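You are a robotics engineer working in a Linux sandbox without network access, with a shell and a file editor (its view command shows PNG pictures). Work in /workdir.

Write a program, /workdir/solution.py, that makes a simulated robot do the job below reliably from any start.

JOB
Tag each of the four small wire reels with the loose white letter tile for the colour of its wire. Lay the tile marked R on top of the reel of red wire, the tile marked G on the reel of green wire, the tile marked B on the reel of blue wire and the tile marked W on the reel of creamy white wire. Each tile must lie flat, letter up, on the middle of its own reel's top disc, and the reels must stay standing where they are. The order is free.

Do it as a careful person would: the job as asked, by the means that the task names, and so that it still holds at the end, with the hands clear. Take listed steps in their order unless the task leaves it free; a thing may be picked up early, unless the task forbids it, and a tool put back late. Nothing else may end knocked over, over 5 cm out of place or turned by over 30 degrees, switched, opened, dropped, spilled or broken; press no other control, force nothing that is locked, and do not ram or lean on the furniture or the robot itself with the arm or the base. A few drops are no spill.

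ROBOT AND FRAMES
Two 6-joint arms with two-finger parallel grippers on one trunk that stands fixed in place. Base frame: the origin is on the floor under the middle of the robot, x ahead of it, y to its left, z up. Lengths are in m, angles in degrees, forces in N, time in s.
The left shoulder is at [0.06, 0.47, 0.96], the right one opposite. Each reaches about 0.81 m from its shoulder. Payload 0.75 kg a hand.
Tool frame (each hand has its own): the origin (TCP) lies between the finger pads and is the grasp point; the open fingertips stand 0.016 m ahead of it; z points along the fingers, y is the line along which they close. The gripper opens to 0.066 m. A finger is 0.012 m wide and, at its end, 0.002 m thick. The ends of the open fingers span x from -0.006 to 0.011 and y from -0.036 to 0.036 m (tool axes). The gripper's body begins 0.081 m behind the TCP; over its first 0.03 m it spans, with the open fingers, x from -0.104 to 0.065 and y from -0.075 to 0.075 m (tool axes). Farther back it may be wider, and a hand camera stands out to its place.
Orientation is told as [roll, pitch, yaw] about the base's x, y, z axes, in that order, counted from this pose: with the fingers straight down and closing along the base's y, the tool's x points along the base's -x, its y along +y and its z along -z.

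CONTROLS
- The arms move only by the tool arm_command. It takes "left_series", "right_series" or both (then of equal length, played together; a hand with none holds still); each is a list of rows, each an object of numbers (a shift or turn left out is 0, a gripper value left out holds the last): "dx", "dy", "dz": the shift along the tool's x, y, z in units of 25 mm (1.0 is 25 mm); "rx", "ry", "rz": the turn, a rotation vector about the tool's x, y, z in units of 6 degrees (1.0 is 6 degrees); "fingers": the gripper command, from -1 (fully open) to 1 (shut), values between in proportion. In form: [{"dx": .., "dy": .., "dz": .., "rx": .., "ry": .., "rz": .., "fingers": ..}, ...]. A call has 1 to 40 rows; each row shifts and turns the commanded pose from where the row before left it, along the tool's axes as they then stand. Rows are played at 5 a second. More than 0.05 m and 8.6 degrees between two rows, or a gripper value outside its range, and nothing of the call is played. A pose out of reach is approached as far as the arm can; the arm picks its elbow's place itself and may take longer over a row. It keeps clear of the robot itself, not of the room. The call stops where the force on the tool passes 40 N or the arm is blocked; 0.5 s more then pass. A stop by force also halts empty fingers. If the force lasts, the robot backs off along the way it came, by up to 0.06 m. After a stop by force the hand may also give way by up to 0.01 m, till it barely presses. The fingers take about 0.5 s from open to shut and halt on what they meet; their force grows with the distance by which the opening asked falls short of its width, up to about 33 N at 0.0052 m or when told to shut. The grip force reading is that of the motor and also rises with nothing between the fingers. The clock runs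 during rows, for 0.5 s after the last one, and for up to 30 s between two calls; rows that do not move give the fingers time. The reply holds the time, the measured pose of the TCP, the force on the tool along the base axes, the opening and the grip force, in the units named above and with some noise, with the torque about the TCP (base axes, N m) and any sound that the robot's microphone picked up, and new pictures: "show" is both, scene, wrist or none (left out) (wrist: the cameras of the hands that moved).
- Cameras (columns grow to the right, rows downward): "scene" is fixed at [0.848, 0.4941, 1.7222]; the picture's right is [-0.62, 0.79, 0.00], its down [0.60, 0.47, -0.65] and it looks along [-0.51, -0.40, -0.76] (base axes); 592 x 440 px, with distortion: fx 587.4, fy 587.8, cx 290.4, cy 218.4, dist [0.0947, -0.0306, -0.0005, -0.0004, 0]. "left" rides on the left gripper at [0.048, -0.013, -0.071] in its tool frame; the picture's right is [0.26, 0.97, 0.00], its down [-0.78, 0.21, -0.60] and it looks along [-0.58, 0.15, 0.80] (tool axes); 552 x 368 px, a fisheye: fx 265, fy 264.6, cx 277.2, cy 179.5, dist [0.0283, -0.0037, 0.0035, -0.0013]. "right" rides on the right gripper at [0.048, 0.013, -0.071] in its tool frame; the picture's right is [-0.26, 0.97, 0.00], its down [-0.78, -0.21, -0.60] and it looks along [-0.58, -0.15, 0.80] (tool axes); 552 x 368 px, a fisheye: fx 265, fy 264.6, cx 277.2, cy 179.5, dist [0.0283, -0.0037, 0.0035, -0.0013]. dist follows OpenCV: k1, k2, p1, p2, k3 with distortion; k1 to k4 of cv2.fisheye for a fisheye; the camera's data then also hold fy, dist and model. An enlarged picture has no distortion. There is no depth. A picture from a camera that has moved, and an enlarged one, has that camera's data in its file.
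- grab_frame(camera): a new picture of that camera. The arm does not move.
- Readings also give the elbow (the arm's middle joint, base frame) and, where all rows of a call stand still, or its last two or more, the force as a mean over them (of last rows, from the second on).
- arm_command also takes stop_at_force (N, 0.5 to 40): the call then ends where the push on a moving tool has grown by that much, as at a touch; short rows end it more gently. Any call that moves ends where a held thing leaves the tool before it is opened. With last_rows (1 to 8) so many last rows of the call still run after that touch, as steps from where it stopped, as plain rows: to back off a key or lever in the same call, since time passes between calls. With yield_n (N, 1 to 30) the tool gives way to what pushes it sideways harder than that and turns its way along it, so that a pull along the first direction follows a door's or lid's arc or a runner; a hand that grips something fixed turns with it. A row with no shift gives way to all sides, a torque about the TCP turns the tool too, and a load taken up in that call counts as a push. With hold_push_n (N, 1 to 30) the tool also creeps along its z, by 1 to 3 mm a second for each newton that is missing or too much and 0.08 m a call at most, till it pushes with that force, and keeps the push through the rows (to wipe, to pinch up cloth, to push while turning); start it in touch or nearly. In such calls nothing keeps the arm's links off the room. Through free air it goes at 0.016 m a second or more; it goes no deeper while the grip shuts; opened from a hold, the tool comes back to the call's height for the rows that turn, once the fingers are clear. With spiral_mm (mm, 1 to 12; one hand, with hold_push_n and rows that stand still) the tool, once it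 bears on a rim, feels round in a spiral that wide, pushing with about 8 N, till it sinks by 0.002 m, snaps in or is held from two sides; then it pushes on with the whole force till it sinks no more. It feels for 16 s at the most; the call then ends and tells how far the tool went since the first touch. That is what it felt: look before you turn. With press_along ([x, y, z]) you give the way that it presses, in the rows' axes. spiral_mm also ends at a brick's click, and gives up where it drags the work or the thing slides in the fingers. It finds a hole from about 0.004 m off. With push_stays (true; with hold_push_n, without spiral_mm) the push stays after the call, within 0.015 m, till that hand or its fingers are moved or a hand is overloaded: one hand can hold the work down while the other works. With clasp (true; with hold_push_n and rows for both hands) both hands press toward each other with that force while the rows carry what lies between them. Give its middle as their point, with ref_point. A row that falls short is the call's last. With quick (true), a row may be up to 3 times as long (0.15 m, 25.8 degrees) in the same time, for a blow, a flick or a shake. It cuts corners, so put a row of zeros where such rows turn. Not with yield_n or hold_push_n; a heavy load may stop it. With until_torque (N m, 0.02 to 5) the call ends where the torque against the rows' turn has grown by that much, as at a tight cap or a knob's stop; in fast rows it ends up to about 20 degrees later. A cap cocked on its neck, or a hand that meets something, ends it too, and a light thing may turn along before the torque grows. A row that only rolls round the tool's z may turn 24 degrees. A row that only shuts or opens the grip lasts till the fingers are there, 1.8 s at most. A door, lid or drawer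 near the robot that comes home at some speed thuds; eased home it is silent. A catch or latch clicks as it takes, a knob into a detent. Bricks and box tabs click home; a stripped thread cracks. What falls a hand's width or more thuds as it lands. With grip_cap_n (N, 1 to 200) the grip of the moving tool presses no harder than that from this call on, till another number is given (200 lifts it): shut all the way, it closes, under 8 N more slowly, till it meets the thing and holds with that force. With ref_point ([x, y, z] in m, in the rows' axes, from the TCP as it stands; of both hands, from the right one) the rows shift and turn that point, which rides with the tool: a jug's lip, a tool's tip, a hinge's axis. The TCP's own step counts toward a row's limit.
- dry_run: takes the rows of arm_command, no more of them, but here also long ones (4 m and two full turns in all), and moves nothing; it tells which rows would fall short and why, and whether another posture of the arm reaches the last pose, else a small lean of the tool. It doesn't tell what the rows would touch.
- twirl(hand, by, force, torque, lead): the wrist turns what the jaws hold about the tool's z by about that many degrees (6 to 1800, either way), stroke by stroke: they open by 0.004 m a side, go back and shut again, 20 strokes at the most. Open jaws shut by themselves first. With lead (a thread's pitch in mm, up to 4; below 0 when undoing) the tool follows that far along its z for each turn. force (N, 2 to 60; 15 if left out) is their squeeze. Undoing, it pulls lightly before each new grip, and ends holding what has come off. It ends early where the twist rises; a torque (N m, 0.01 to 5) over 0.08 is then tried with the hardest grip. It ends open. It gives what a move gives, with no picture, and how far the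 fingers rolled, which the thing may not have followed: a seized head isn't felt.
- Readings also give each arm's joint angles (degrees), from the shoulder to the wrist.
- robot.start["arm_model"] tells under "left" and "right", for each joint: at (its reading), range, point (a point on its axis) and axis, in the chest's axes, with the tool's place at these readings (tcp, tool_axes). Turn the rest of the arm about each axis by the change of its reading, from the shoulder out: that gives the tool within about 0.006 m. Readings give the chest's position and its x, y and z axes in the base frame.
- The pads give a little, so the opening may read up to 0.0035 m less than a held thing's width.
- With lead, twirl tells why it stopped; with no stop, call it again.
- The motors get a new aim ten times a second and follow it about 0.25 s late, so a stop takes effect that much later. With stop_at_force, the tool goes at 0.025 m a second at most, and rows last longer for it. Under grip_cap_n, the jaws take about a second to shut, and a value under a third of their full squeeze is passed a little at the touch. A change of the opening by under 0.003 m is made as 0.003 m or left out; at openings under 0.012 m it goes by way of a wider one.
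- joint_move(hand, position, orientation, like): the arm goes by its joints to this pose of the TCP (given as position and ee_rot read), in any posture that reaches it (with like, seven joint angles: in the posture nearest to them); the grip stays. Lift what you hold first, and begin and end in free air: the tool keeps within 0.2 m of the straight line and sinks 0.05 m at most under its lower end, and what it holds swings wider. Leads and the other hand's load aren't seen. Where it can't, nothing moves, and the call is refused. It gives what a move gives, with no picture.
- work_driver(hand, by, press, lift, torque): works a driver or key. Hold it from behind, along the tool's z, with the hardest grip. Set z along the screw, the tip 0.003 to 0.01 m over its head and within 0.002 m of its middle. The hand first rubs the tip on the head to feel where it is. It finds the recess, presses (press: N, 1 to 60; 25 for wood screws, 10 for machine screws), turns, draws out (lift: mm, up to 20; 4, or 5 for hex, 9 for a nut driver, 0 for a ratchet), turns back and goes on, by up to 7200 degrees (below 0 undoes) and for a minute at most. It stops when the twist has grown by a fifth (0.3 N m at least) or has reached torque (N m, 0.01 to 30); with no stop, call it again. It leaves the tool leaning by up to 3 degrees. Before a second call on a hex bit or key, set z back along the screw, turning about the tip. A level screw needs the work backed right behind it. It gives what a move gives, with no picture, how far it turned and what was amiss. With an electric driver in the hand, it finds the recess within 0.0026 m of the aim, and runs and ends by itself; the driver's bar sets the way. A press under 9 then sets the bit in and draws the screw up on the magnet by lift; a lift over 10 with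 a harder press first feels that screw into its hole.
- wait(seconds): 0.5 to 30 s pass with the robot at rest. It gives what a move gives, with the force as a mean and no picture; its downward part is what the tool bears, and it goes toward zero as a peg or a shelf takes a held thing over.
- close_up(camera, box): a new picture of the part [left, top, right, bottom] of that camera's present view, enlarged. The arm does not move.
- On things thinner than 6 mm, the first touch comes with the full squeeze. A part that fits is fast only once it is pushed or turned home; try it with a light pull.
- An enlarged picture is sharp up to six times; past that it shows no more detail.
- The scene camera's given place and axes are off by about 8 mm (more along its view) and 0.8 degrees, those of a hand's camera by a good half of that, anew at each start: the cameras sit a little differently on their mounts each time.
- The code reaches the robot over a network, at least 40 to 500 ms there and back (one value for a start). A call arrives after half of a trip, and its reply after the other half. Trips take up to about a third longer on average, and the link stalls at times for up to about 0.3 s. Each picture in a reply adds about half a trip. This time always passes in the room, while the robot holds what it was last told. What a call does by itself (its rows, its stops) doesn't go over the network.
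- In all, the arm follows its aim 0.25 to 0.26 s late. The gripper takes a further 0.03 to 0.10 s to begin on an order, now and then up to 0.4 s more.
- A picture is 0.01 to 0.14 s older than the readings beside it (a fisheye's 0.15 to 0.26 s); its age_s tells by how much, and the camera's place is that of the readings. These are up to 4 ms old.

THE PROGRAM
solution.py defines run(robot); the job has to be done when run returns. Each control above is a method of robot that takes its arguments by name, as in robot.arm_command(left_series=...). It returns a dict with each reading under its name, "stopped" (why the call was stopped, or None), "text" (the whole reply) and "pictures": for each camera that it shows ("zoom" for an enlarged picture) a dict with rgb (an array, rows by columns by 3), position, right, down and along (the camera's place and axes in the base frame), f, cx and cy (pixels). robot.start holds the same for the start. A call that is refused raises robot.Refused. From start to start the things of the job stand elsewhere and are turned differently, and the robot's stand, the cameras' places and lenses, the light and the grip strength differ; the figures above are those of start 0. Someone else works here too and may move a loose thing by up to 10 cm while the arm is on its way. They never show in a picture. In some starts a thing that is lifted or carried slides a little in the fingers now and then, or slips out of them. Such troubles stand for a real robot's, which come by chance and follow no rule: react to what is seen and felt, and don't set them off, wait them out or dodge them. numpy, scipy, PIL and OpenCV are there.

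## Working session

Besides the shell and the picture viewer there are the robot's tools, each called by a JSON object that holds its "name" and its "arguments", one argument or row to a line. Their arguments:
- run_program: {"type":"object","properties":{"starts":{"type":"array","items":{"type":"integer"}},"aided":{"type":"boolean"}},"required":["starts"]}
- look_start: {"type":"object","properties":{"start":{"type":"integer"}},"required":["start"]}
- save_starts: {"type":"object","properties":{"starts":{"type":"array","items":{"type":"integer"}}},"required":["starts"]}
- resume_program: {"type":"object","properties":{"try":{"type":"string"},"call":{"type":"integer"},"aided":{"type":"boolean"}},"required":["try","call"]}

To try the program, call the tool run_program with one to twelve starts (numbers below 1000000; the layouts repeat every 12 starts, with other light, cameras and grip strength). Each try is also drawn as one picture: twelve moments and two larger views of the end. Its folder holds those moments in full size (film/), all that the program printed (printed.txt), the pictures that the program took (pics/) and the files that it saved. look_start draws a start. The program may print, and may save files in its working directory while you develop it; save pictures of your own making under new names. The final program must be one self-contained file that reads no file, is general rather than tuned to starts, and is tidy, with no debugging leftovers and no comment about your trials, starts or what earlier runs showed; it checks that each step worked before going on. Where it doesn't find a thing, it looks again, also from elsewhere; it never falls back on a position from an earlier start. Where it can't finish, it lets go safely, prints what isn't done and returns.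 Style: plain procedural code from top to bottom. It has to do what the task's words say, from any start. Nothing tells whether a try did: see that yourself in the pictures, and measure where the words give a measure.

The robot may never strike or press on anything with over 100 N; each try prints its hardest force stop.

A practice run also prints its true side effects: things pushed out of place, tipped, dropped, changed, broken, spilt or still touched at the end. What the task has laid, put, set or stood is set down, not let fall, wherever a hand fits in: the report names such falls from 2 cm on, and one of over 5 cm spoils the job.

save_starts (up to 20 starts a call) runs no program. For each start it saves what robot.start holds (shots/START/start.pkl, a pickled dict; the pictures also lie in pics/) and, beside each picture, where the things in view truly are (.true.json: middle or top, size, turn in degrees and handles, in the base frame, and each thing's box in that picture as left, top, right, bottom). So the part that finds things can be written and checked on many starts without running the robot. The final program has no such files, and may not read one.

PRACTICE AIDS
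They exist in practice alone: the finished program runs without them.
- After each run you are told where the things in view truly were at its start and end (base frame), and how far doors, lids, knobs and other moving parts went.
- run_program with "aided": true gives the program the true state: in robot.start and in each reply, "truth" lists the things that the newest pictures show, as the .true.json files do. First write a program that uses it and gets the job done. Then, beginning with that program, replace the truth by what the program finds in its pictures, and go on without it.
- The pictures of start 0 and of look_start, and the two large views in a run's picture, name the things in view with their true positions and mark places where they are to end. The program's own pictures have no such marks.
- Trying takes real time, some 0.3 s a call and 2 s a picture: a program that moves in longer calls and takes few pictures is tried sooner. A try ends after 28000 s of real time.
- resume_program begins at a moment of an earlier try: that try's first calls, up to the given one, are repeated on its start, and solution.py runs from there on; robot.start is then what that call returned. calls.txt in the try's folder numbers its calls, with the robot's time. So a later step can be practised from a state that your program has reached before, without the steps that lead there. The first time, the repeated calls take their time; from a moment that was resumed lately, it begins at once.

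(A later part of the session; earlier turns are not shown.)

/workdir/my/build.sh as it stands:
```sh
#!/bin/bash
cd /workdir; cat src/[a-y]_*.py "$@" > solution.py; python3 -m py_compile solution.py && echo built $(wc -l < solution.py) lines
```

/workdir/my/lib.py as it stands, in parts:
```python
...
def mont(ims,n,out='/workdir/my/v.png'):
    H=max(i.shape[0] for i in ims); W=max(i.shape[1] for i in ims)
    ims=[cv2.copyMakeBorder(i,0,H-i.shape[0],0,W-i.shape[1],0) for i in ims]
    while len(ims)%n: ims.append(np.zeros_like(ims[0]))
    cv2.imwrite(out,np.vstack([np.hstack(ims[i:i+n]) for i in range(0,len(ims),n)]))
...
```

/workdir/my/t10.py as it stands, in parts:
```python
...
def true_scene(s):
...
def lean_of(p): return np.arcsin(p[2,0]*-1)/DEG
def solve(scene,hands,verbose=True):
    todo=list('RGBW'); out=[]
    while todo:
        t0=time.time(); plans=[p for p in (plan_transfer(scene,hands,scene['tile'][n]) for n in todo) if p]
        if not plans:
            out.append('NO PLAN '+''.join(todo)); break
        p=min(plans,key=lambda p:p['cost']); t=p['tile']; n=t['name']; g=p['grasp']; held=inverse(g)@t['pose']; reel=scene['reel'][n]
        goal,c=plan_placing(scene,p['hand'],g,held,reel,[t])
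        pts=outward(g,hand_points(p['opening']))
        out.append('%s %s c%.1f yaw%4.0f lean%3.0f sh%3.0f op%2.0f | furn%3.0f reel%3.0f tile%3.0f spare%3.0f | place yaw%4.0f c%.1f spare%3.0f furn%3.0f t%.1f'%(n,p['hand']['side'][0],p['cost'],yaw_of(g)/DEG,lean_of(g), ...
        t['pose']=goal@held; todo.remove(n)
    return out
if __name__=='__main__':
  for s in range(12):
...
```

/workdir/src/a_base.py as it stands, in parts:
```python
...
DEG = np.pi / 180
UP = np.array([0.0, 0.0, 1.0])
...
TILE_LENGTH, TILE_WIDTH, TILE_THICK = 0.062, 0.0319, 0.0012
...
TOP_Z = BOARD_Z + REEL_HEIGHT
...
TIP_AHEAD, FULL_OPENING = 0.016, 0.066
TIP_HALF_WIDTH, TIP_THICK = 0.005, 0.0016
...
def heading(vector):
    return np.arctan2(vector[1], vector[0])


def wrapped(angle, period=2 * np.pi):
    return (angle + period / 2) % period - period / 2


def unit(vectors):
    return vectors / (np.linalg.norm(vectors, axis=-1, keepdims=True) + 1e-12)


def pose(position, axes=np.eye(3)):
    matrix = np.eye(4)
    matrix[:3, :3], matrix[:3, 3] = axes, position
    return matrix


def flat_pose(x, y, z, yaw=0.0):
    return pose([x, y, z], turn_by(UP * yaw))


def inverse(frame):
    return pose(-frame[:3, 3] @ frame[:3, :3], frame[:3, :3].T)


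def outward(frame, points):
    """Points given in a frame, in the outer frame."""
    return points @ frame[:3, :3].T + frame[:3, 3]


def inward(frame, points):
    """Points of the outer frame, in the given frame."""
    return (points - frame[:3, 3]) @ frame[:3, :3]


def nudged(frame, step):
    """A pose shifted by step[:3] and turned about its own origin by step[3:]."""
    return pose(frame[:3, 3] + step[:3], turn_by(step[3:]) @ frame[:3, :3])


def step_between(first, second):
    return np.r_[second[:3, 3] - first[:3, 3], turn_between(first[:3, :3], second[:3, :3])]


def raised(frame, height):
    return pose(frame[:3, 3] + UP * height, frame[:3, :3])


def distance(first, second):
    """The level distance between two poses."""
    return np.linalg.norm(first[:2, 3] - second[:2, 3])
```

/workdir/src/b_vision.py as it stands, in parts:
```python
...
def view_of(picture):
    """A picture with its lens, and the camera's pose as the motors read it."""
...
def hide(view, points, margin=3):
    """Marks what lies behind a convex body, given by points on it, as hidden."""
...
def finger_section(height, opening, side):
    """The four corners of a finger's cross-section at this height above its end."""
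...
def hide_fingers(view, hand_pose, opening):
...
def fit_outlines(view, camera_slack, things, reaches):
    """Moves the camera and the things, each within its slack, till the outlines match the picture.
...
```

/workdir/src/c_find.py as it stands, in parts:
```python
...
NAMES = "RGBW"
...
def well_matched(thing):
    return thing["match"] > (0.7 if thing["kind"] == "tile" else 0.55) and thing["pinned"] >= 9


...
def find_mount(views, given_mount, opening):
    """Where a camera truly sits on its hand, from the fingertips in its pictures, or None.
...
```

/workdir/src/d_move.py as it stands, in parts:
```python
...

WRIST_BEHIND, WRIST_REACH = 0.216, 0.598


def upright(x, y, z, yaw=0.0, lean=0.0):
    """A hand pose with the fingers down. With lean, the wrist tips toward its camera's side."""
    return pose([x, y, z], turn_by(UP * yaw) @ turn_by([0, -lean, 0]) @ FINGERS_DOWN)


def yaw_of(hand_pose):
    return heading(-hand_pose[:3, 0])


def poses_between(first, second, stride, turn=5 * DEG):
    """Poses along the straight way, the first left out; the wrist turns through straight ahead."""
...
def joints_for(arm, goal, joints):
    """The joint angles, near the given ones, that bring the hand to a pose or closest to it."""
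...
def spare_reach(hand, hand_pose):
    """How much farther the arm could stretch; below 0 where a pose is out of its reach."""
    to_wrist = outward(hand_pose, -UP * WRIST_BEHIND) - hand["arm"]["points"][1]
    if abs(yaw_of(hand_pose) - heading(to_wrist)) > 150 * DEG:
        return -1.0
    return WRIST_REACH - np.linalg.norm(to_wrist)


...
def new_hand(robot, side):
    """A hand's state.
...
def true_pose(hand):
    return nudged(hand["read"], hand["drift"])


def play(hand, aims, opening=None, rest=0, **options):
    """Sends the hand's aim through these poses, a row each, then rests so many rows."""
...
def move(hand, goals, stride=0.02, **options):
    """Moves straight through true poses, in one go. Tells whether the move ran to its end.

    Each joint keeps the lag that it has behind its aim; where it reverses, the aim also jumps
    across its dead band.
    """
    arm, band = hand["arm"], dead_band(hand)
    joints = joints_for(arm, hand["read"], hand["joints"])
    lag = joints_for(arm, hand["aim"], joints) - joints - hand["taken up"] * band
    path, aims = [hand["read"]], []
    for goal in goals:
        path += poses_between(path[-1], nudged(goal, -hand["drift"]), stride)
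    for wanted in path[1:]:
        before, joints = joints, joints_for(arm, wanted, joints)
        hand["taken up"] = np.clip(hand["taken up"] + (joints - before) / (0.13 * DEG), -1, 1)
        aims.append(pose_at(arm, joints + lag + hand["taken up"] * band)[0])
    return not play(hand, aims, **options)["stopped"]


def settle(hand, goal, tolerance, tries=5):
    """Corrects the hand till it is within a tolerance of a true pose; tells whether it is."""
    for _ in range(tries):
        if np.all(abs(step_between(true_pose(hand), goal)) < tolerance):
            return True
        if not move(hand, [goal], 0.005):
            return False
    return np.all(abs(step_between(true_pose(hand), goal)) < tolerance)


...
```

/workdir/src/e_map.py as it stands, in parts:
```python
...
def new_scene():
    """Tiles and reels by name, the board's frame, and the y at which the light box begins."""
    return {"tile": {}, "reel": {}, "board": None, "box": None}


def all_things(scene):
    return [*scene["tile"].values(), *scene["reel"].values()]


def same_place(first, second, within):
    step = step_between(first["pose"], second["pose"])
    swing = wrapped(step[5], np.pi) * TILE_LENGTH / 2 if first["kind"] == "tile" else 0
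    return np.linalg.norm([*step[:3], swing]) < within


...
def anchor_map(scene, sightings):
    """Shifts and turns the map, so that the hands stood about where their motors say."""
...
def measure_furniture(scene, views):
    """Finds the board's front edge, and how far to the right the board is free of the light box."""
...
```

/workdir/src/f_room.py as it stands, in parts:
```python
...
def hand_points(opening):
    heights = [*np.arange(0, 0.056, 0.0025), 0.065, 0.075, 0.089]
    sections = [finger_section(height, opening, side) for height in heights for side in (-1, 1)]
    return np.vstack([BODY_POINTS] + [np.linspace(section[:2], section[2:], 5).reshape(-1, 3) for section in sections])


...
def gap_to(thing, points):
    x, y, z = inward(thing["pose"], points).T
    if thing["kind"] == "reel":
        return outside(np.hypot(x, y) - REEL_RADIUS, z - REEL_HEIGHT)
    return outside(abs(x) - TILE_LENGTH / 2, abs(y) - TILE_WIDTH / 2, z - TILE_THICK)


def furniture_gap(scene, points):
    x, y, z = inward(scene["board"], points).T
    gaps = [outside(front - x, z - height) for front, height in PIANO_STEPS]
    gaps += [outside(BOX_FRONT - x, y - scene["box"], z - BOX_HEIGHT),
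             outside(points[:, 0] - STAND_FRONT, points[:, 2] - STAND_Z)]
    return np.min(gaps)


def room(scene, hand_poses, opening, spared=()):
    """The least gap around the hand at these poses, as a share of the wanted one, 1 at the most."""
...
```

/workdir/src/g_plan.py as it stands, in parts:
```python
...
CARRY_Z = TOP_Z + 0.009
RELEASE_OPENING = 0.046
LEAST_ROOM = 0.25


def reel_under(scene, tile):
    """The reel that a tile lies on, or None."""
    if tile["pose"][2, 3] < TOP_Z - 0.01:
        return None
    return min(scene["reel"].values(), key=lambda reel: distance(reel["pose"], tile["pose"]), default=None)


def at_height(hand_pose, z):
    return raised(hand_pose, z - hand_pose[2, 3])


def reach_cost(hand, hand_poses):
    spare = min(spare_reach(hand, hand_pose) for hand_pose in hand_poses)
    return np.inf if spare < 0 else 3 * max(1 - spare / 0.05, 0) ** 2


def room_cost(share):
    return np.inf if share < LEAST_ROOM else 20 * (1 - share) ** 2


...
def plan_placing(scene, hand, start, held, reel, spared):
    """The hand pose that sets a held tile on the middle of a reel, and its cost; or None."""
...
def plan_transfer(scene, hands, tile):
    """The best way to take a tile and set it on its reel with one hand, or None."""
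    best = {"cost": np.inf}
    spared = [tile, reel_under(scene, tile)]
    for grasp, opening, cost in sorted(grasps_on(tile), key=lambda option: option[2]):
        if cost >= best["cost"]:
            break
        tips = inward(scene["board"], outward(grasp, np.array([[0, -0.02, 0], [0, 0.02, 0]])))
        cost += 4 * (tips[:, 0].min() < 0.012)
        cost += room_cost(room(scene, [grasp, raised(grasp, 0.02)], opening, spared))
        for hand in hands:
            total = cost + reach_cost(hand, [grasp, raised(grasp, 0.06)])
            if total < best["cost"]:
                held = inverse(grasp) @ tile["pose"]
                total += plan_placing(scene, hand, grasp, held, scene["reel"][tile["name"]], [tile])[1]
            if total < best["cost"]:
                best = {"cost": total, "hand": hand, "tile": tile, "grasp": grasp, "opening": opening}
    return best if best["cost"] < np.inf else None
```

```bash
cd /workdir; python3 - <<'EOF'
p='/workdir/src/d_move.py'; s=open(p).read()
s=s.replace('''    if abs(yaw_of(hand_pose) - heading(to_wrist)) > 150 * DEG:
        return -1.0
    return WRIST_REACH - np.linalg.norm(to_wrist)
''','''    if abs(yaw_of(hand_pose)) > 115 * DEG or abs(yaw_of(hand_pose) - heading(to_wrist)) > 150 * DEG:
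        return -1.0
    return WRIST_REACH - np.linalg.norm(to_wrist)


def within_reach(hand, hand_pose):
    """The pose, drawn toward the shoulder on the level if the arm cannot stretch that far."""
    to_wrist = outward(hand_pose, -UP * WRIST_BEHIND) - hand["arm"]["points"][1]
    excess = np.linalg.norm(to_wrist[:2]) - np.sqrt((WRIST_REACH + 0.006) ** 2 - to_wrist[2] ** 2)
    return nudged(hand_pose, np.r_[-unit(to_wrist[:2]) * max(excess, 0), 0, 0, 0, 0])
''')
s=s.replace("before, joints = joints, joints_for(arm, wanted, joints)","before, joints = joints, joints_for(arm, within_reach(hand, wanted), joints)")
s=s[:s.index('def settle(')]+'''def creep(hand, goal, leg):
    """Moves to a true pose in short legs, so that each makes up for the error of the last."""
    return all(move(hand, [stop], 0.008) for stop in poses_between(true_pose(hand), goal, leg, 30 * DEG))


def reach_height(hand, goal, within):
    """Moves to a true pose and corrects till its height is right; tells whether it is."""
    for _ in range(5):
        if not move(hand, [goal], 0.006):
            return False
        if abs(true_pose(hand)[2, 3] - goal[2, 3]) < within:
            return True
    return False


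def holding(hand):
    return abs(hand["opening"] - TILE_WIDTH) < 0.004


def photograph(hand):
    """A picture of the hand's camera, taken at rest."""
    view = view_of(play(hand, [], rest=1, show="wrist")["pictures"][hand["side"]])
    view["read"] = hand["read"]
    return view


def place_view(hand, view):
    """Puts a view where the hand is believed to have been, and measures and masks what it holds."""
    believed = nudged(view["read"], hand["drift"])
    view["pose"] = believed @ hand["mount"]
    hide_fingers(view, believed, hand["opening"])
    if hand["held"] is not None:
        for slide in (0, 0.01, -0.01, 0.02, -0.02):
            tile = {"kind": "tile", "pose": believed @ pose([slide, 0, 0]) @ hand["held"], "slack": IN_THE_FINGERS}
            fit_outlines(view, np.zeros(6), [tile], [0.006, 0.004, 0.003, 0.002, 0.001, 0.0005])
            if well_matched(tile):
                hand["held"] = inverse(believed) @ tile["pose"]
                break
        hide(view, outward(believed @ hand["held"], TILE_POINTS))
    return view


def learn_drift(hand, view):
    hand["drift"] = step_between(view["read"], view["pose"] @ inverse(hand["mount"]))

'''
s=s.replace("WRIST_BEHIND, WRIST_REACH = 0.216, 0.598\n","WRIST_BEHIND, WRIST_REACH = 0.216, 0.598\nIN_THE_FINGERS = np.array([0.004, 0.004, 0.0005, 0.05, 0.05, 0.1])\n")
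open(p,'w').write(s)

p='/workdir/src/g_plan.py'; s=open(p).read()
s+='''
def shifts_around(lengths, count):
    return [length * np.array([np.cos(angle), np.sin(angle), 0, 0, 0, 0])
            for length in lengths for angle in np.arange(count) * 2 * np.pi / count]


def tile_gaps(scene, tile, shift):
    """The gaps between a shifted tile and each other thing on its level."""
    points = outward(nudged(tile["pose"], shift), TILE_POINTS)
    return np.array([gap_to(other, points * [1, 1, 0] + UP * other["pose"][2, 3]).min()
                     if other is not tile and abs(other["pose"][2, 3] - tile["pose"][2, 3]) < 0.01 else 1.0
                     for other in all_things(scene)])


def slides_freely(scene, tile, shift):
    """Whether a tile can slide that way without pushing anything or leaving the board."""
    allowed = np.minimum(tile_gaps(scene, tile, np.zeros(6)) - 0.0003, 0.002)
    steps = np.linspace(0, 1, int(np.linalg.norm(shift) / 0.006) + 2)[1:]
    depth, end = (inward(scene["board"], tile["pose"][:3, 3] + share * shift[:3])[0] for share in (0, 1))
    return (end >= min(depth, 0.025)
            and furniture_gap(scene, outward(nudged(tile["pose"], shift), TILE_POINTS)) > -0.003
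            and all(np.all(tile_gaps(scene, tile, share * shift) > allowed) for share in steps))


def plan_backing_off(scene, tile, grasp):
    """A short level shift after which a pinched tile rises clear of the reels' top discs."""
    is_reel = np.array([thing["kind"] == "reel" for thing in all_things(scene)])
    spared = [tile, reel_under(scene, tile)]

    def cost(shift):
        share = min(tile_gaps(scene, tile, shift)[is_reel].min() / WANTED_GAP["reel"],
                    room(scene, [nudged(grasp, shift)], TILE_WIDTH, spared))
        return 20 * (1 - share) ** 2 + np.linalg.norm(shift) / 0.006

    shifts = [shift for shift in shifts_around((0.004, 0.008, 0.013), 12) if slides_freely(scene, tile, shift)]
    return min([np.zeros(6)] + shifts, key=cost)


def plan_press(scene, hands, tile, shift):
    """The best way to press shut fingers on a tile and slide it by a shift, or None."""
    best = {"cost": np.inf}
    options = []
    for along, across, yaw, lean in itertools.product((0, 0.016, -0.016), (0, 0.006, -0.006),
                                                      np.arange(-90, 91, 30) * DEG, np.arange(0, 25, 8) * DEG):
        x, y, z = outward(tile["pose"], np.array([along, across, TILE_THICK]))
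        cost = (along / 0.03) ** 2 + (across / 0.008) ** 2 + (yaw / (80 * DEG)) ** 2 + (lean / (20 * DEG)) ** 2
        options.append((upright(x, y, z + TIP_HALF_WIDTH * np.sin(lean), yaw, lean), cost))
    for press, cost in sorted(options, key=lambda option: option[1]):
        if cost >= best["cost"]:
            break
        way = [press] + poses_between(press, nudged(press, shift), 0.02)
        cost += 4 * (inward(scene["board"], press[:3, 3])[0] < 0.015)
        cost += room_cost(room(scene, way, 0.0, [tile]))
        for hand in hands:
            total = cost + reach_cost(hand, way + [raised(press, 0.06)])
            if total < best["cost"]:
                best = {"cost": total, "hand": hand, "tile": tile, "pose": press, "opening": 0.0, "shift": shift}
    return best if best["cost"] < np.inf else None


def plan_slide(scene, hands, tile):
    """The best way to slide a tile to where it is easier to take, or None."""
    if reel_under(scene, tile):
        return None
    options = []
    for shift in shifts_around((0.012, 0.024, 0.036, 0.05, 0.07), 16):
        if slides_freely(scene, tile, shift):
            x, y, z = tile["pose"][:3, 3] + shift[:3]
            yaw = wrapped(heading(tile["pose"][:3, 0]), np.pi)
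            share = max(room(scene, [upright(x, y, z, yaw, lean * DEG)], 0.044, [tile]) for lean in (6, 16))
            options.append((20 * (1 - share) ** 2 + np.linalg.norm(shift) / 0.03, shift))
    best = {"cost": np.inf}
    for _, shift in sorted(options, key=lambda option: option[0])[:6]:
        moved = dict(tile, pose=nudged(tile["pose"], shift))
        then = plan_transfer(dict(scene, tile={**scene["tile"], tile["name"]: moved}), hands, moved)
        cost = SLIDE_COST + np.linalg.norm(shift) / 0.03 + (then["cost"] if then else np.inf)
        press = plan_press(scene, hands, tile, shift) if cost < best["cost"] else None
        if press and cost + press["cost"] < best["cost"]:
            best = dict(press, cost=cost + press["cost"])
    return best if best["cost"] < np.inf else None


def choose_plan(scene, hands, tiles):
    """The easiest transfer of one of these tiles, or a slide where that is easier; or None."""
    plans = [plan for plan in (plan_transfer(scene, hands, tile) for tile in tiles) if plan]
    if all(plan["cost"] > SLIDE_COST + 1 for plan in plans):
        plans += [plan for plan in (plan_slide(scene, hands, tile) for tile in tiles) if plan]
    return min(plans, key=lambda plan: plan["cost"], default=None)

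'''
s=s.replace('LEAST_ROOM = 0.25\n','LEAST_ROOM = 0.25\nSLIDE_COST = 4.0\n').replace('"grasp": grasp, "opening": opening}','"pose": grasp, "opening": opening, "shift": None}')
open(p,'w').write(s)
EOF
cat > my/t11.py <<'EOF'
exec(open('/workdir/my/t10.py').read().split("def solve")[0])
def picture(scene,log):
    im=np.full((200,760,3),255,np.uint8); b=scene['board']
    P=lambda p:np.stack([(0.42-p[...,1])*1000,190-(p[...,0]-b[0,3]+0.03)*1000],-1).astype(np.int32)
    for x in (0,.134): cv2.line(im,(0,int(160-x*1000)),(760,int(160-x*1000)),(150,150,150))
    cv2.rectangle(im,tuple(map(int,P(np.array([b[0,3]+.091,scene['box']])))),(760,0),(100,100,100),-1)
    for r in scene['reel'].values(): cv2.circle(im,tuple(map(int,P(r['pose'][:3,3]))),34,(0,0,0))
    C=np.array([[1,1,0],[1,-1,0],[-1,-1,0],[-1,1,0]])*[.031,.016,0]
    for t,p in log:
        cv2.polylines(im,[P(outward(t,C))],True,(200,0,0))
        if p:
            for side in(-1,1): 
                for h in (0,.04): cv2.polylines(im,[P(outward(p['pose'],finger_section(h,p['opening'],side)[[0,1,3,2]]))],True,(0,0,255) if p['shift'] is None else (0,160,0))
    return im
def solve(scene,hands):
    todo=list('RGBW'); out=[]; log=[]
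    for _ in range(10):
        if not todo: break
        t0=time.time(); p=choose_plan(scene,hands,[scene['tile'][n] for n in todo])
        if not p:
            out.append('NO PLAN '+''.join(todo)); log+=[(scene['tile'][n]['pose'],None) for n in todo]; break
        t=p['tile']; n=t['name']; g=p['pose']; held=inverse(g)@t['pose']; reel=scene['reel'][n]; log.append((t['pose'],p))
        pts=outward(g,hand_points(p['opening']))
        txt='%s %s c%.1f yaw%4.0f lean%3.0f sh%3.0f op%2.0f | furn%3.0f reel%3.0f tile%3.0f spare%3.0f t%.1f'%(n,p['hand']['side'][0],p['cost'],yaw_of(g)/DEG,lean_of(g),1e3*inward(t['pose'],g[:3,3])[0],1e3*p['opening'],1e3*furniture_gap(scene,pts),1e3*min(gap_to(r,pts).min() for r in scene['reel'].values()),1e3*min(gap_to(r,pts).min() for r in scene['tile'].values() if r is not t),1e3*spare_reach(p['hand'],g),time.time()-t0)
        if p['shift'] is None:
            goal,c=plan_placing(scene,p['hand'],g,held,reel,[t]); txt+=' place c%.1f back %s'%(c,(plan_backing_off(scene,t,g)[:2]*1e3).round())
            t['pose']=goal@held; todo.remove(n)
        else:
            txt+=' SLIDE %s'%(p['shift'][:2]*1e3).round(); t['pose']=nudged(t['pose'],p['shift'])
        out.append(txt)
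    return out,log
if __name__=='__main__':
  ims=[]
  for s in range(12):
    scene,hands=true_scene(s); out,log=solve(scene,hands); print(s)
    for l in out:
        if 'SLIDE' in l or 'NO' in l or float(l.split()[2][1:])>4.5 or '[0. 0.]' not in l: print('   ',l)
    ims.append(picture(scene,log)); cv2.putText(ims[-1],str(s),(5,20),0,0.7,(0,0,0),2)
  mont(ims,2)
EOF
python3 my/t11.py
```

```text
0
    B l c2.4 yaw  -0 lean 18 sh-14 op44 | furn 48 reel 11 tile 13 spare129 t0.3 place c0.0 back [-0. -4.]
    G l c6.4 yaw -30 lean  8 sh-16 op 0 | furn 35 reel 11 tile 46 spare 75 t1.0 SLIDE [-9. 22.]
    W l c6.5 yaw  -0 lean 16 sh  0 op 0 | furn 34 reel 13 tile 25 spare204 t0.5 SLIDE [-17.  17.]
1
    B l c11.1 yaw  -0 lean  8 sh  0 op 0 | furn 18 reel 17 tile 84 spare207 t2.5 SLIDE [ 19. -46.]
    B l c4.6 yaw -78 lean  6 sh  0 op44 | furn 14 reel  9 tile 74 spare164 t0.1 place c1.6 back [-4.  0.]
2
    B l c2.4 yaw  -0 lean 18 sh-14 op44 | furn 60 reel 11 tile 13 spare102 t0.2 place c0.0 back [-0. -4.]
    W l c3.3 yaw -52 lean 18 sh  7 op44 | furn 16 reel  8 tile 37 spare193 t0.2 place c0.3 back [-4.  0.]
3
    B l c6.0 yaw  -0 lean  8 sh-16 op 0 | furn 37 reel 10 tile 38 spare111 t4.4 SLIDE [  9. -22.]
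    W l c6.3 yaw  -0 lean 16 sh  0 op 0 | furn 30 reel 16 tile 31 spare210 t4.0 SLIDE [-25.  25.]
    G r c8.3 yaw -88 lean -0 sh  7 op44 | furn 32 reel  9 tile 57 spare 42 t3.6 place c2.6 back [0. 0.]
4
    W l c4.8 yaw -24 lean 12 sh 21 op40 | furn 17 reel  7 tile101 spare246 t0.4 place c0.1 back [0. 0.]
    R r c5.0 yaw  -0 lean  8 sh  0 op 0 | furn 20 reel 19 tile 93 spare173 t2.1 SLIDE [-8. -8.]
    B l c10.1 yaw  -0 lean 16 sh 16 op 0 | furn 31 reel  8 tile 28 spare130 t1.8 SLIDE [ 46. -19.]
    G l c6.0 yaw  -0 lean  8 sh  0 op 0 | furn 23 reel 10 tile 45 spare 86 t0.4 SLIDE [-9. 22.]
5
6
    G l c6.4 yaw  30 lean -0 sh-16 op 0 | furn 17 reel  8 tile 64 spare118 t0.6 SLIDE [ 0. 36.]
7
    B l c4.5 yaw  -0 lean  6 sh-21 op44 | furn 13 reel  8 tile 13 spare136 t0.9 place c0.0 back [ 4. -7.]
    G l c7.8 yaw  90 lean -0 sh  0 op 0 | furn 18 reel  9 tile 63 spare 73 t5.6 SLIDE [-14.  33.]
    R r c9.7 yaw   2 lean  6 sh -7 op44 | furn 18 reel 11 tile 27 spare187 t4.8 place c9.2 back [0. 0.]
8
    B l c2.4 yaw  -0 lean 18 sh-14 op44 | furn 48 reel 11 tile 14 spare129 t0.4 place c0.0 back [-0. -4.]
    W l c4.9 yaw  26 lean 24 sh 14 op40 | furn 30 reel  8 tile 10 spare201 t0.3 place c0.1 back [0. 0.]
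    G l c7.5 yaw -60 lean  8 sh-16 op 0 | furn 34 reel 10 tile 37 spare 79 t2.2 SLIDE [-14.  33.]
    R r c9.0 yaw  -0 lean 16 sh  0 op 0 | furn 28 reel 26 tile 38 spare163 t1.4 SLIDE [-36.   0.]
9
    W l c0.8 yaw -34 lean 12 sh  0 op44 | furn 23 reel  9 tile 90 spare196 t0.3 place c0.1 back [-6. 11.]
10
    B l c2.4 yaw  -0 lean 18 sh-14 op44 | furn 48 reel 11 tile 13 spare129 t0.3 place c0.0 back [-0. -4.]
    W l c4.5 yaw -22 lean 18 sh 14 op44 | furn 14 reel  7 tile 49 spare225 t0.2 place c0.1 back [-3. -2.]
    R r c4.9 yaw  -0 lean 24 sh 14 op44 | furn 31 reel  8 tile  9 spare195 t0.2 place c1.0 back [0. 0.]
11
    B l c2.4 yaw  -0 lean 18 sh-14 op44 | furn 48 reel 11 tile 57 spare129 t0.3 place c0.0 back [-0. -4.]
    W l c7.0 yaw  -0 lean 16 sh  0 op 0 | furn 32 reel 42 tile 46 spare226 t2.5 SLIDE [-24.   0.]
    R r c7.9 yaw  -0 lean 16 sh  0 op 0 | furn 24 reel 20 tile 34 spare136 t2.0 SLIDE [ -0. -12.]
```

View /workdir/my/v.png

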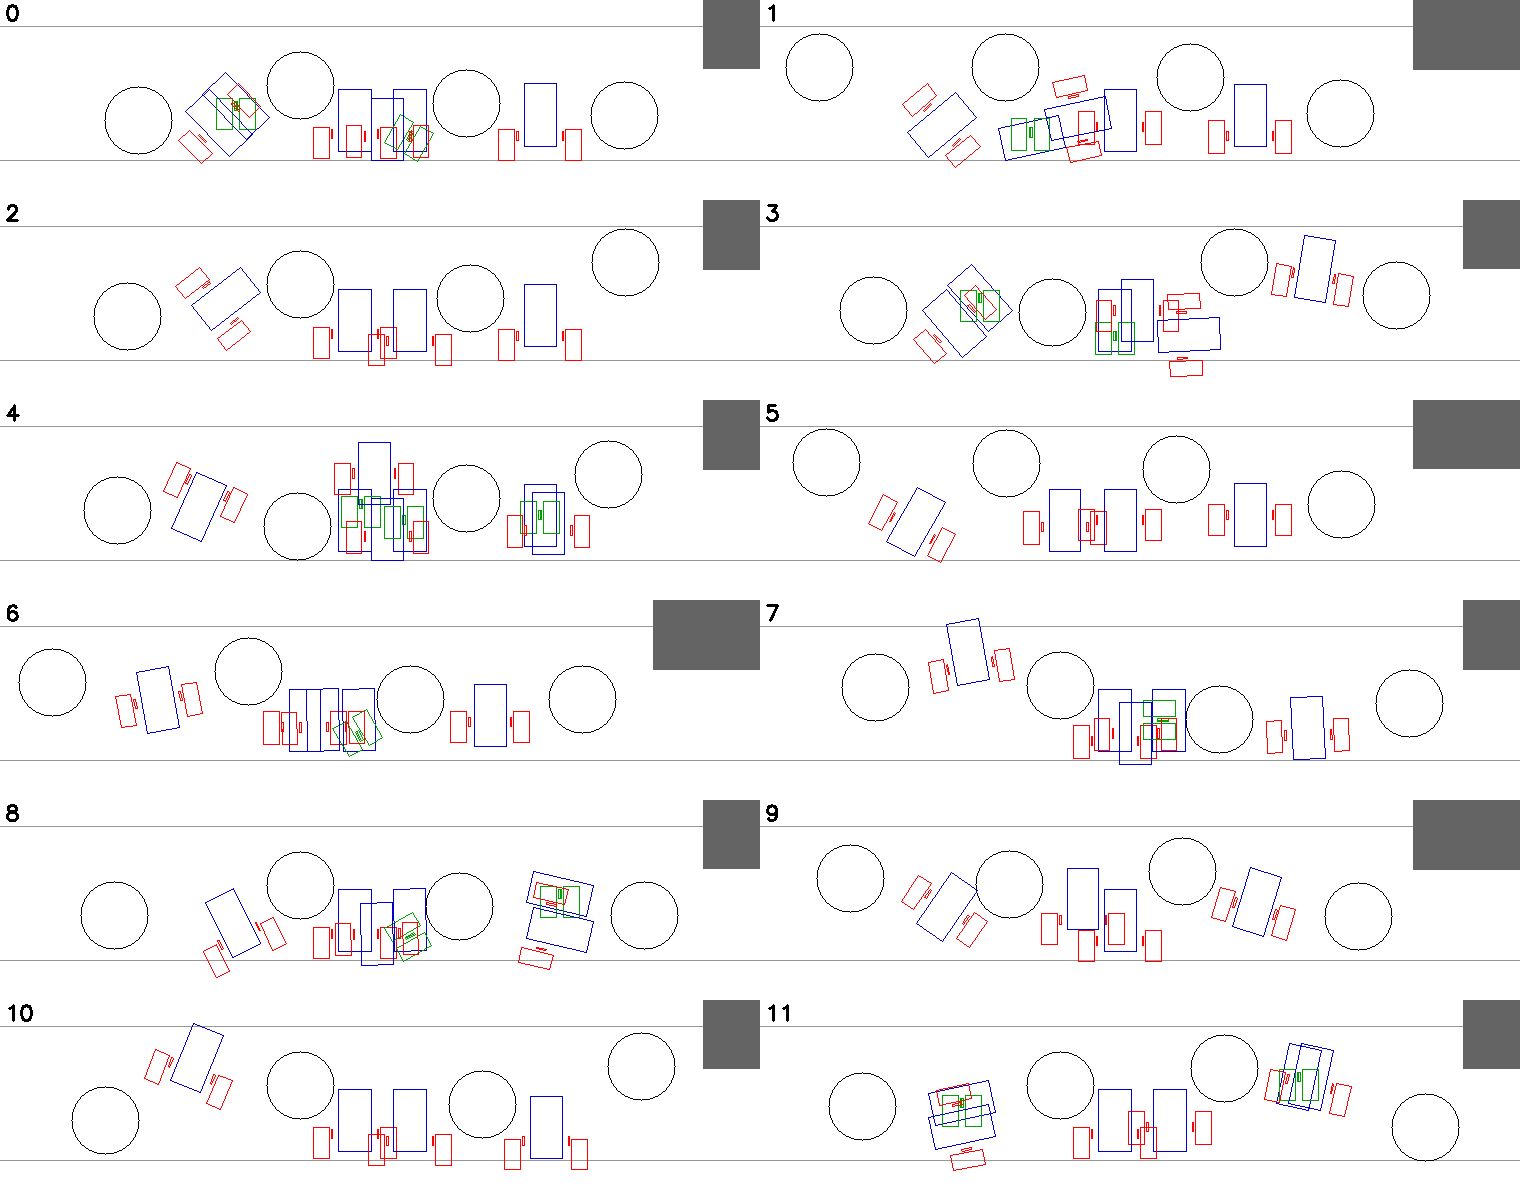

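```bash
cd /workdir; python3 - <<'EOF'
p='/workdir/src/g_plan.py'; s=open(p).read()
s=s.replace('''    depth, end = (inward(scene["board"], tile["pose"][:3, 3] + share * shift[:3])[0] for share in (0, 1))
    return (end >= min(depth, 0.025)
            and furniture_gap(scene, outward(nudged(tile["pose"], shift), TILE_POINTS)) > -0.003
            and all(np.all(tile_gaps(scene, tile, share * shift) > allowed) for share in steps))
''','''    before, after = (outward(nudged(tile["pose"], share * shift), TILE_POINTS) for share in (0, 1))
    return (inward(scene["board"], after)[:, 0].min() > min(inward(scene["board"], before)[:, 0].min(), 0.004) - 0.001
            and furniture_gap(scene, after) > min(furniture_gap(scene, before), 0.003) - 0.001
            and all(np.all(tile_gaps(scene, tile, share * shift) > allowed) for share in steps))
''')
open(p,'w').write(s)
EOF
cat > src/h_act.py <<'EOF'

# ------------------------------------------------------------------ looking

PARKED = {"left": upright(0.26, 0.40, 0.96), "right": upright(0.26, -0.36, 0.96)}
SURVEY_YS = {"left": (0.34, 0.27, 0.17, 0.09), "right": (-0.03, -0.10, -0.19, -0.27)}
SURVEY_YAW = {"left": -15 * DEG, "right": 15 * DEG}


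def go_to(scene, hand, goal, **options):
    """Travels above the reels to a true pose, by the lowest way that keeps clear of the furniture."""
    start = true_pose(hand)
    ways = []
    for z in (TOP_Z + 0.025, 0.83, 0.88, 0.96):
        z = max(z, start[2, 3], goal[2, 3])
        ways.append([within_reach(hand, at_height(end, z)) for end in (start, goal)])

    def room_on(way):
        return round(room(scene, poses_between(*way, 0.025, 15 * DEG), FULL_OPENING), 1)

    way = max(ways, key=room_on) if scene["board"] is not None else ways[0]
    return move(hand, way + [goal], **options)


def park(scene, hand):
    if distance(true_pose(hand), PARKED[hand["side"]]) > 0.03:
        go_to(scene, hand, PARKED[hand["side"]])


def make_way_for(scene, hands, hand):
    for other in hands:
        if other is not hand:
            park(scene, other)


def look(scene, hand):
    return take_in(scene, hand, photograph(hand), 0.005)


def track(scene, hand, target):
    """Measures the hand's pose against one thing near it. Tells whether the thing is where it was."""
    view = place_view(hand, photograph(hand))
    things = [dict(target, slack=np.zeros(6))]
    things += [dict(other, slack=np.array([0.002, 0.002, 0, 0, 0, 0.05])) for other in all_things(scene)
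               if other is not target and distance(other["pose"], target["pose"]) < 0.12]
    fit_outlines(view, np.array([0.003] * 3 + [1 * DEG] * 3), things, [0.004, 0.003, 0.002, 0.001, 0.001])
    note("track", target["kind"], target["name"], things[0]["match"], things[0]["pinned"], step_between(true_pose(hand), view["pose"] @ inverse(hand["mount"])))  # DEBUG
    if not well_matched(things[0]):
        return False
    learn_drift(hand, view)
    return True


def survey(scene, hands):
    """Finds each camera's place on its hand and makes a first map. Tells whether that worked."""
    for hand in hands:
        park(scene, hand)
    sightings = []
    for hand in hands:
        side, views, mount = hand["side"], [], None
        for xs in ((0.26, 0.33, 0.27, 0.34), (0.30, 0.24, 0.31, 0.25)):
            for x, y in zip(xs, SURVEY_YS[side]):
                move(hand, [upright(x, y, 0.90, SURVEY_YAW[side])], opening=FULL_OPENING)
                views.append(photograph(hand))
            mount = find_mount(views, hand["mount"], hand["opening"])
            if mount is not None:
                break
        park(scene, hand)
        if mount is None:
            return False
        note("mount", side, step_between(hand["mount"], mount))  # DEBUG
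        hand["mount"] = mount
        for view in views:
            if take_in(scene, hand, view, 0.015):
                sightings.append((hand, view))
                anchor_map(scene, sightings)
    if sightings:
        measure_furniture(scene, [view for _, view in sightings])
    return bool(sightings)


def look_around(scene, hands):
    """Looks from one place after another till every tile and reel has been seen."""
    edge = scene["board"][0, 3]
    places = [upright(edge + depth, y, 0.89) for depth in (-0.02, 0.04) for y in np.arange(-0.26, 0.45, 0.07)]
    places += [upright(*(thing["pose"][:2, 3] - [0.06, 0]), 0.86) for thing in all_things(scene) if not thing["seen"]]
    places = [place for place in places if room(scene, [place], FULL_OPENING) > 0.7]
    while places:
        unseen = [scene[kind].get(name) for kind in ("reel", "tile") for name in "WBGR"
                  if not scene[kind].get(name, {}).get("seen")]
        if not unseen:
            return
        if unseen[0]:
            places.sort(key=lambda place: distance(place, unseen[0]["pose"] - pose([0.06, 0, 0], 0)))
        place = places.pop(0)
        hand = max(hands, key=lambda hand: spare_reach(hand, place))
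        make_way_for(scene, hands, hand)
        go_to(scene, hand, place, opening=FULL_OPENING)
        look(scene, hand)


def viewpoint(hand_pose):
    """A pose above and behind one at a tile, from which the camera shows the tile whole."""
    back = unit(hand_pose[:3, 0] * [1, 1, 0])
    return nudged(hand_pose, np.r_[0.068 * UP + back * (0.018 - 0.06 * hand_pose[2, 0]), 0, 0, 0])


def inspect(scene, hand, hand_pose, opening):
    """Takes a close look at what lies at a pose."""
    closest = viewpoint(hand_pose)
    goal = closest if room(scene, [closest], opening) > 0.6 else raised(hand_pose, 0.068)
    go_to(scene, hand, within_reach(hand, goal), opening=opening)
    look(scene, hand)


# ------------------------------------------------------------------ handling tiles

GRIP_FORCE = 5


def touch_down(scene, hand, tile, goal, leeway):
    """Lowers the fingertips onto a pose at a tile, correcting on the way. Tells whether they got there."""
    if not move(hand, [raised(goal, 0.06)]):
        return False
    for height in (0.04, 0.022, 0.011, 0.004):
        if not (move(hand, [raised(goal, height)], 0.006) and track(scene, hand, tile)):
            return False
        note("down", height, step_between(goal, true_pose(hand)))  # DEBUG
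    for _ in range(4):
        if abs(inward(goal, true_pose(hand)[:3, 3])[1]) < leeway:
            break
        move(hand, [raised(goal, 0.003)], 0.003)
        track(scene, hand, tile)
        note("fix", step_between(goal, true_pose(hand)))  # DEBUG
    for depth in (0.0025, 0.0015, 0.0015):
        if not (move(hand, [raised(goal, -depth)], 0.003) and track(scene, hand, tile)):
            return False
        note("touch", step_between(goal, true_pose(hand)), hand["force"])  # DEBUG
        if true_pose(hand)[2, 3] < goal[2, 3] + 0.0005:
            break
    return True


def let_go(hand, opening):
    """Opens the fingers and rises straight up, clear of the reels."""
    play(hand, [], opening=opening, rest=3)
    hand["held"] = None
    here = true_pose(hand)
    if here[2, 3] < TOP_Z + 0.02:
        reach_height(hand, raised(here, 0.008), 0.004)
        creep(hand, at_height(here, TOP_Z + 0.028), 0.025)


def slide(scene, plan):
    """Presses the shut fingers on a tile and draws it along the board."""
    hand, press = plan["hand"], plan["pose"]
    play(hand, [], opening=0.0, rest=6, grip_cap_n=GRIP_FORCE)
    if touch_down(scene, hand, plan["tile"], press, 0.002):
        creep(hand, raised(nudged(press, plan["shift"]), -0.0015), 0.013)
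        note("slid", step_between(nudged(press, plan["shift"]), true_pose(hand)), hand["force"])  # DEBUG
    end = true_pose(hand)
    let_go(hand, 0.0)
    plan["tile"]["seen"] = False
    inspect(scene, hand, end, 0.05)


def carry_height(hand, hand_pose):
    """The pose at which both the fingertips and the held tile pass over the reels."""
    lowest = min(outward(hand_pose @ hand["held"], TILE_POINTS)[:, 2].min(), hand_pose[2, 3] - 0.001)
    return raised(hand_pose, CARRY_Z - lowest)


def pick_up(scene, plan):
    """Pinches a tile and lifts it above the reels. Tells whether the hand has it there."""
    hand, tile, grasp = plan["hand"], plan["tile"], plan["pose"]
    back_off = plan_backing_off(scene, tile, grasp)
    if not touch_down(scene, hand, tile, grasp, (plan["opening"] - TILE_WIDTH) / 2 - 0.0015):
        return False
    play(hand, [], opening=0.0, rest=7, grip_cap_n=GRIP_FORCE)
    note("shut", hand["opening"], back_off)  # DEBUG
    if not holding(hand):
        return False
    hand["held"] = inverse(grasp) @ tile["pose"]
    hand["held"][0, 3] += inward(true_pose(hand), grasp[:3, 3])[0]
    del scene["tile"][tile["name"]]
    clear = nudged(grasp, back_off)
    if back_off.any() and not move(hand, [raised(clear, 0.001)], 0.003):
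        return False
    return (reach_height(hand, raised(clear, 0.012), 0.006) and creep(hand, raised(clear, 0.035), 0.025)
            and reach_height(hand, carry_height(hand, clear), 0.003) and holding(hand))


def carry_over(scene, hand, name):
    """Brings the held tile over its reel, following that if it was moved. Gives the placing pose or None."""
    for _ in range(3):
        reel = scene["reel"][name]
        goal, _ = plan_placing(scene, hand, true_pose(hand), hand["held"], reel, [])
        if goal is None or not creep(hand, carry_height(hand, goal), 0.025):
            return None
        note("over", step_between(goal, true_pose(hand)))  # DEBUG
        if track(scene, hand, reel):
            return goal
        reel["seen"] = False
        look(scene, hand)
        if not scene["reel"][name]["seen"]:
            return None
    return None


def set_on_reel(scene, hand, reel, goal):
    """Lowers the held tile onto the middle of a reel's top. Tells whether it lies there."""
    yaw = heading((goal @ hand["held"])[:3, 0])
    for height in (0.004, 0.002, 0.002, 0.002, 0.002):
        goal = flat_pose(*reel["pose"][:2, 3], TOP_Z, yaw) @ inverse(hand["held"])
        if not (move(hand, [raised(goal, height)], 0.003) and track(scene, hand, reel) and holding(hand)):
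            return False
        tile = true_pose(hand) @ hand["held"]
        note("set", step_between(flat_pose(*reel["pose"][:2, 3], TOP_Z, yaw), tile), hand["held"][:3, 3])  # DEBUG
        if distance(tile, reel["pose"]) < 0.0015 and tile[2, 3] < TOP_Z + 0.005:
            break
    goal = flat_pose(*reel["pose"][:2, 3], TOP_Z, yaw) @ inverse(hand["held"])
    for _ in range(4):
        if not move(hand, [raised(goal, -0.0005)], 0.002):
            return False
        note("set down", step_between(goal, true_pose(hand)), hand["force"])  # DEBUG
        if true_pose(hand)[2, 3] < goal[2, 3] + 0.001:
            break
    return True


def put_back(scene, hand, grasp):
    """Lowers the held tile onto the place where it was taken."""
    if true_pose(hand)[2, 3] > TOP_Z:
        creep(hand, carry_height(hand, grasp), 0.025)
    creep(hand, raised(grasp, 0.004), 0.015)
    reach_height(hand, raised(grasp, -0.0005), 0.0015)


def transfer(scene, plan):
    """Takes a tile and lays it on its reel; where that fails, sets it down again."""
    hand, tile = plan["hand"], plan["tile"]
    name = tile["name"]
    goal = carry_over(scene, hand, name) if pick_up(scene, plan) else None
    placed = goal is not None and set_on_reel(scene, hand, scene["reel"][name], goal)
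    note("placed", placed, hand["opening"])  # DEBUG
    if not placed and holding(hand):
        put_back(scene, hand, plan["pose"])
    end = true_pose(hand)
    lies = tile["pose"] if hand["held"] is None else end @ hand["held"]
    scene["tile"][name] = dict(tile, pose=lies, seen=False, quality=0)
    let_go(hand, RELEASE_OPENING if placed else plan["opening"])
    inspect(scene, hand, end, 0.05)


# ------------------------------------------------------------------ the job

def is_tagged(scene, name):
    tile, reel = scene["tile"].get(name), scene["reel"].get(name)
    return bool(tile and reel and tile["seen"] and reel["seen"] and reel_under(scene, tile) is reel
                and distance(tile["pose"], reel["pose"]) < 0.005)


def do_next_step(scene, hands):
    """Works on one tile that is not on its reel yet. Tells whether there was anything to do."""
    tiles = [tile for name, tile in scene["tile"].items()
             if tile["seen"] and scene["reel"].get(name, {}).get("seen") and not is_tagged(scene, name)]
    plan = choose_plan(scene, hands, tiles)
    if plan is None:
        return False
    hand, name = plan["hand"], plan["tile"]["name"]
    make_way_for(scene, hands, hand)
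    plan["tile"]["seen"] = False
    inspect(scene, hand, plan["pose"], plan["opening"] or 0.05)
    tile = scene["tile"][name]
    again = choose_plan(scene, [hand], [tile]) if tile["seen"] else None
    note("plan", name, hand["side"], plan["cost"], again and (again["cost"], yaw_of(again["pose"]) / DEG, -np.arcsin(again["pose"][2, 0]) / DEG, again["opening"], again["shift"]))  # DEBUG
    if again and same_place(tile, plan["tile"], 0.015):
        go_to(scene, hand, raised(again["pose"], 0.068), opening=again["opening"], grip_cap_n=GRIP_FORCE)
        (transfer if again["shift"] is None else slide)(scene, again)
    return True


def tag_reels(scene, hands):
    checked = False
    for _ in range(30):
        look_around(scene, hands)
        note_map(scene, hands)  # DEBUG
        if do_next_step(scene, hands):
            checked = False
        elif checked:
            return
        else:
            for thing in all_things(scene):
                thing["seen"] = False
            checked = True


def run(robot):
    hands = [new_hand(robot, side) for side in ("left", "right")]
    scene = new_scene()
    try:
        if survey(scene, hands):
            tag_reels(scene, hands)
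    except robot.Refused as refusal:
        print("The robot refused a move:", refusal)
    for hand in hands:
        let_go(hand, RELEASE_OPENING)
        park(scene, hand)
    missing = [name for name in NAMES if not is_tagged(scene, name)]
    print("Not on their reels: tiles " + ", ".join(missing) if missing else "All four reels are tagged.")
EOF
cat > my/dbg.py <<'EOF'


import pickle
LOG = open("log.txt", "w", buffering=1)
CALLS = [0]
def fmt(v):
    if isinstance(v, np.ndarray) and v.shape == (6,): return str((v * [1e3, 1e3, 1e3, 1 / DEG, 1 / DEG, 1 / DEG]).round(1).tolist())
    if isinstance(v, np.ndarray): return str(v.round(4).tolist())
    if isinstance(v, float): return "%.4g" % v
    if isinstance(v, tuple): return "(" + " ".join(map(fmt, v)) + ")"
    return str(v)
def note(*a): print("#%d" % CALLS[0], *map(fmt, a), file=LOG)
def note_map(scene, hands):
    note("MAP", *["%s%s%s(%.3f,%.3f%s)" % (t["kind"][0], t["name"], "" if t["seen"] else "?", *t["pose"][:2, 3], ",%.0f%s" % (heading(t["pose"][:3, 0]) / DEG, "^" * int(t["pose"][2, 3] > .75)) if t["kind"] == "tile" else "") for t in all_things(scene)], "edge %.3f box %.3f" % (scene["board"][0, 3], scene["box"]))
_play, _take_readings, _take_in, _place_view = play, take_readings, take_in, place_view
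def take_readings(hand, reply):
    _take_readings(hand, reply); hand["force"] = np.array(reply[hand["side"] + "_force"])
def play(hand, aims, opening=None, rest=0, **options):
    r = _play(hand, aims, opening, rest, **options); CALLS[0] += (len(aims) + rest + 39) // 40
    if r["stopped"]: note("STOPPED", r["stopped"], "|", r["text"][:300].replace("\n", " "), hand["opening"])
    elif "sound" in r or "heard" in r["text"] or "thud" in r["text"]: note("SOUND", r["text"][-200:].replace("\n", " "))
    return r
def take_in(scene, hand, view, slack):
    T = _take_in(scene, hand, view, slack)
    note("look", hand["side"], " ".join("%s%s%s:%.2f/%d" % (t["kind"][0], t["name"], "^" * int(t["pose"][2, 3] > .75), t["match"], t["pinned"]) for t in T), hand["drift"])
    return T
def place_view(hand, view):
    pickle.dump(dict(read=view["read"], **{k: hand[k] for k in ("side", "drift", "mount", "held", "opening")}), open("state%03d.pkl" % CALLS[0], "wb"))
    return _place_view(hand, view)
EOF
my/build.sh my/dbg.py
```

```text
built 1383 lines
```

{"name": "run_program", "arguments": {
  "starts": [0]
}}

```text
start 0: the program ran to its end; ended at 634 s after 342 calls; force stops 0; side effects: none; picture: runs/011_start0/film.png
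truly, at the start (base frame, m): letter tile middle [0.38, -0.12, 0.721], turned -90.0 degrees; wire reel middle [0.38, -0.204, 0.741], turned 177.0 degrees; letter tile middle [0.375, 0.01, 0.721], turned -90.0 degrees; wire reel middle [0.392, -0.047, 0.741], turned -167.0 degrees; letter tile middle [0.375, 0.065, 0.721], turned -90.0 degrees; wire reel middle [0.41, 0.12, 0.741], turned -90.0 degrees; letter tile middle [0.389, 0.184, 0.721], turned 134.0 degrees; wire reel middle [0.375, 0.281, 0.741], turned -98.0 degrees; piano middle d key middle [0.549, -0.103, 0.819], turned to -0.0 degrees (shut 0.0, open 3.0); piano middle c key middle [0.547, -0.077, 0.819], turned to -0.0 degrees (shut 0.0, open 3.0); piano middle e key middle [0.547, -0.128, 0.819], turned to -0.0 degrees (shut 0.0, open 3.0); piano small b key middle [0.546, -0.058, 0.819], turned to -0.0 degrees (shut 0.0, open 3.0); piano middle f key middle [0.546, -0.147, 0.819], turned to -0.0 degrees (shut 0.0, open 3.0); piano small a key middle [0.547, -0.033, 0.819], turned to -0.0 degrees (shut 0.0, open 3.0); piano middle g key middle [0.547, -0.172, 0.819], turned to -0.0 degrees (shut 0.0, open 3.0); piano small g key middle [0.547, -0.008, 0.819], turned to -0.0 degrees (shut 0.0, open 3.0)
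truly, at the end (base frame, m): letter tile middle [0.379, -0.206, 0.764], turned -89.0 degrees; wire reel middle [0.378, -0.207, 0.741], turned 178.0 degrees; letter tile middle [0.392, -0.044, 0.764], turned -92.0 degrees; wire reel middle [0.392, -0.047, 0.741], turned -167.0 degrees; letter tile middle [0.411, 0.118, 0.764], turned -90.0 degrees; wire reel middle [0.408, 0.12, 0.741], turned -89.0 degrees; letter tile middle [0.373, 0.287, 0.764], turned 117.0 degrees; wire reel middle [0.372, 0.286, 0.741], turned -97.0 degrees; letter tile middle [0.431, -0.37, 0.897], turned -90.0 degrees; letter tile middle [0.431, -0.337, 0.897], turned -90.0 degrees; letter tile middle [0.431, -0.404, 0.897], turned -90.0 degrees; letter tile middle [0.431, -0.303, 0.897], turned -90.0 degrees; letter tile middle [0.431, -0.437, 0.897], turned -90.0 degrees; letter tile middle [0.431, -0.37, 0.828], turned -90.0 degrees; letter tile middle [0.431, -0.337, 0.828], turned -90.0 degrees; letter tile middle [0.431, -0.404, 0.828], turned -90.0 degrees
truly, parts that move: piano middle d key turns from 0 (shut) to 3 (open) degrees: -0 at the start, -0 to -0 on the way, -0 at the end; piano middle c key turns from 0 (shut) to 3 (open) degrees: -0 at the start, -0 to -0 on the way, -0 at the end; piano middle e key turns from 0 (shut) to 3 (open) degrees: -0 at the start, -0 to -0 on the way, -0 at the end; piano small b key turns from 0 (shut) to 3 (open) degrees: -0 at the start, -0 to -0 on the way, -0 at the end; piano middle f key turns from 0 (shut) to 3 (open) degrees: -0 at the start, -0 to -0 on the way, -0 at the end; piano small a key turns from 0 (shut) to 3 (open) degrees: -0 at the start, -0 to -0 on the way, -0 at the end; piano middle g key turns from 0 (shut) to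 3 (open) degrees: -0 at the start, -0 to -0 on the way, -0 at the end; piano small g key turns from 0 (shut) to 3 (open) degrees: -0 at the start, -0 to -0 on the way, -0 at the end
All four reels are tagged.
```

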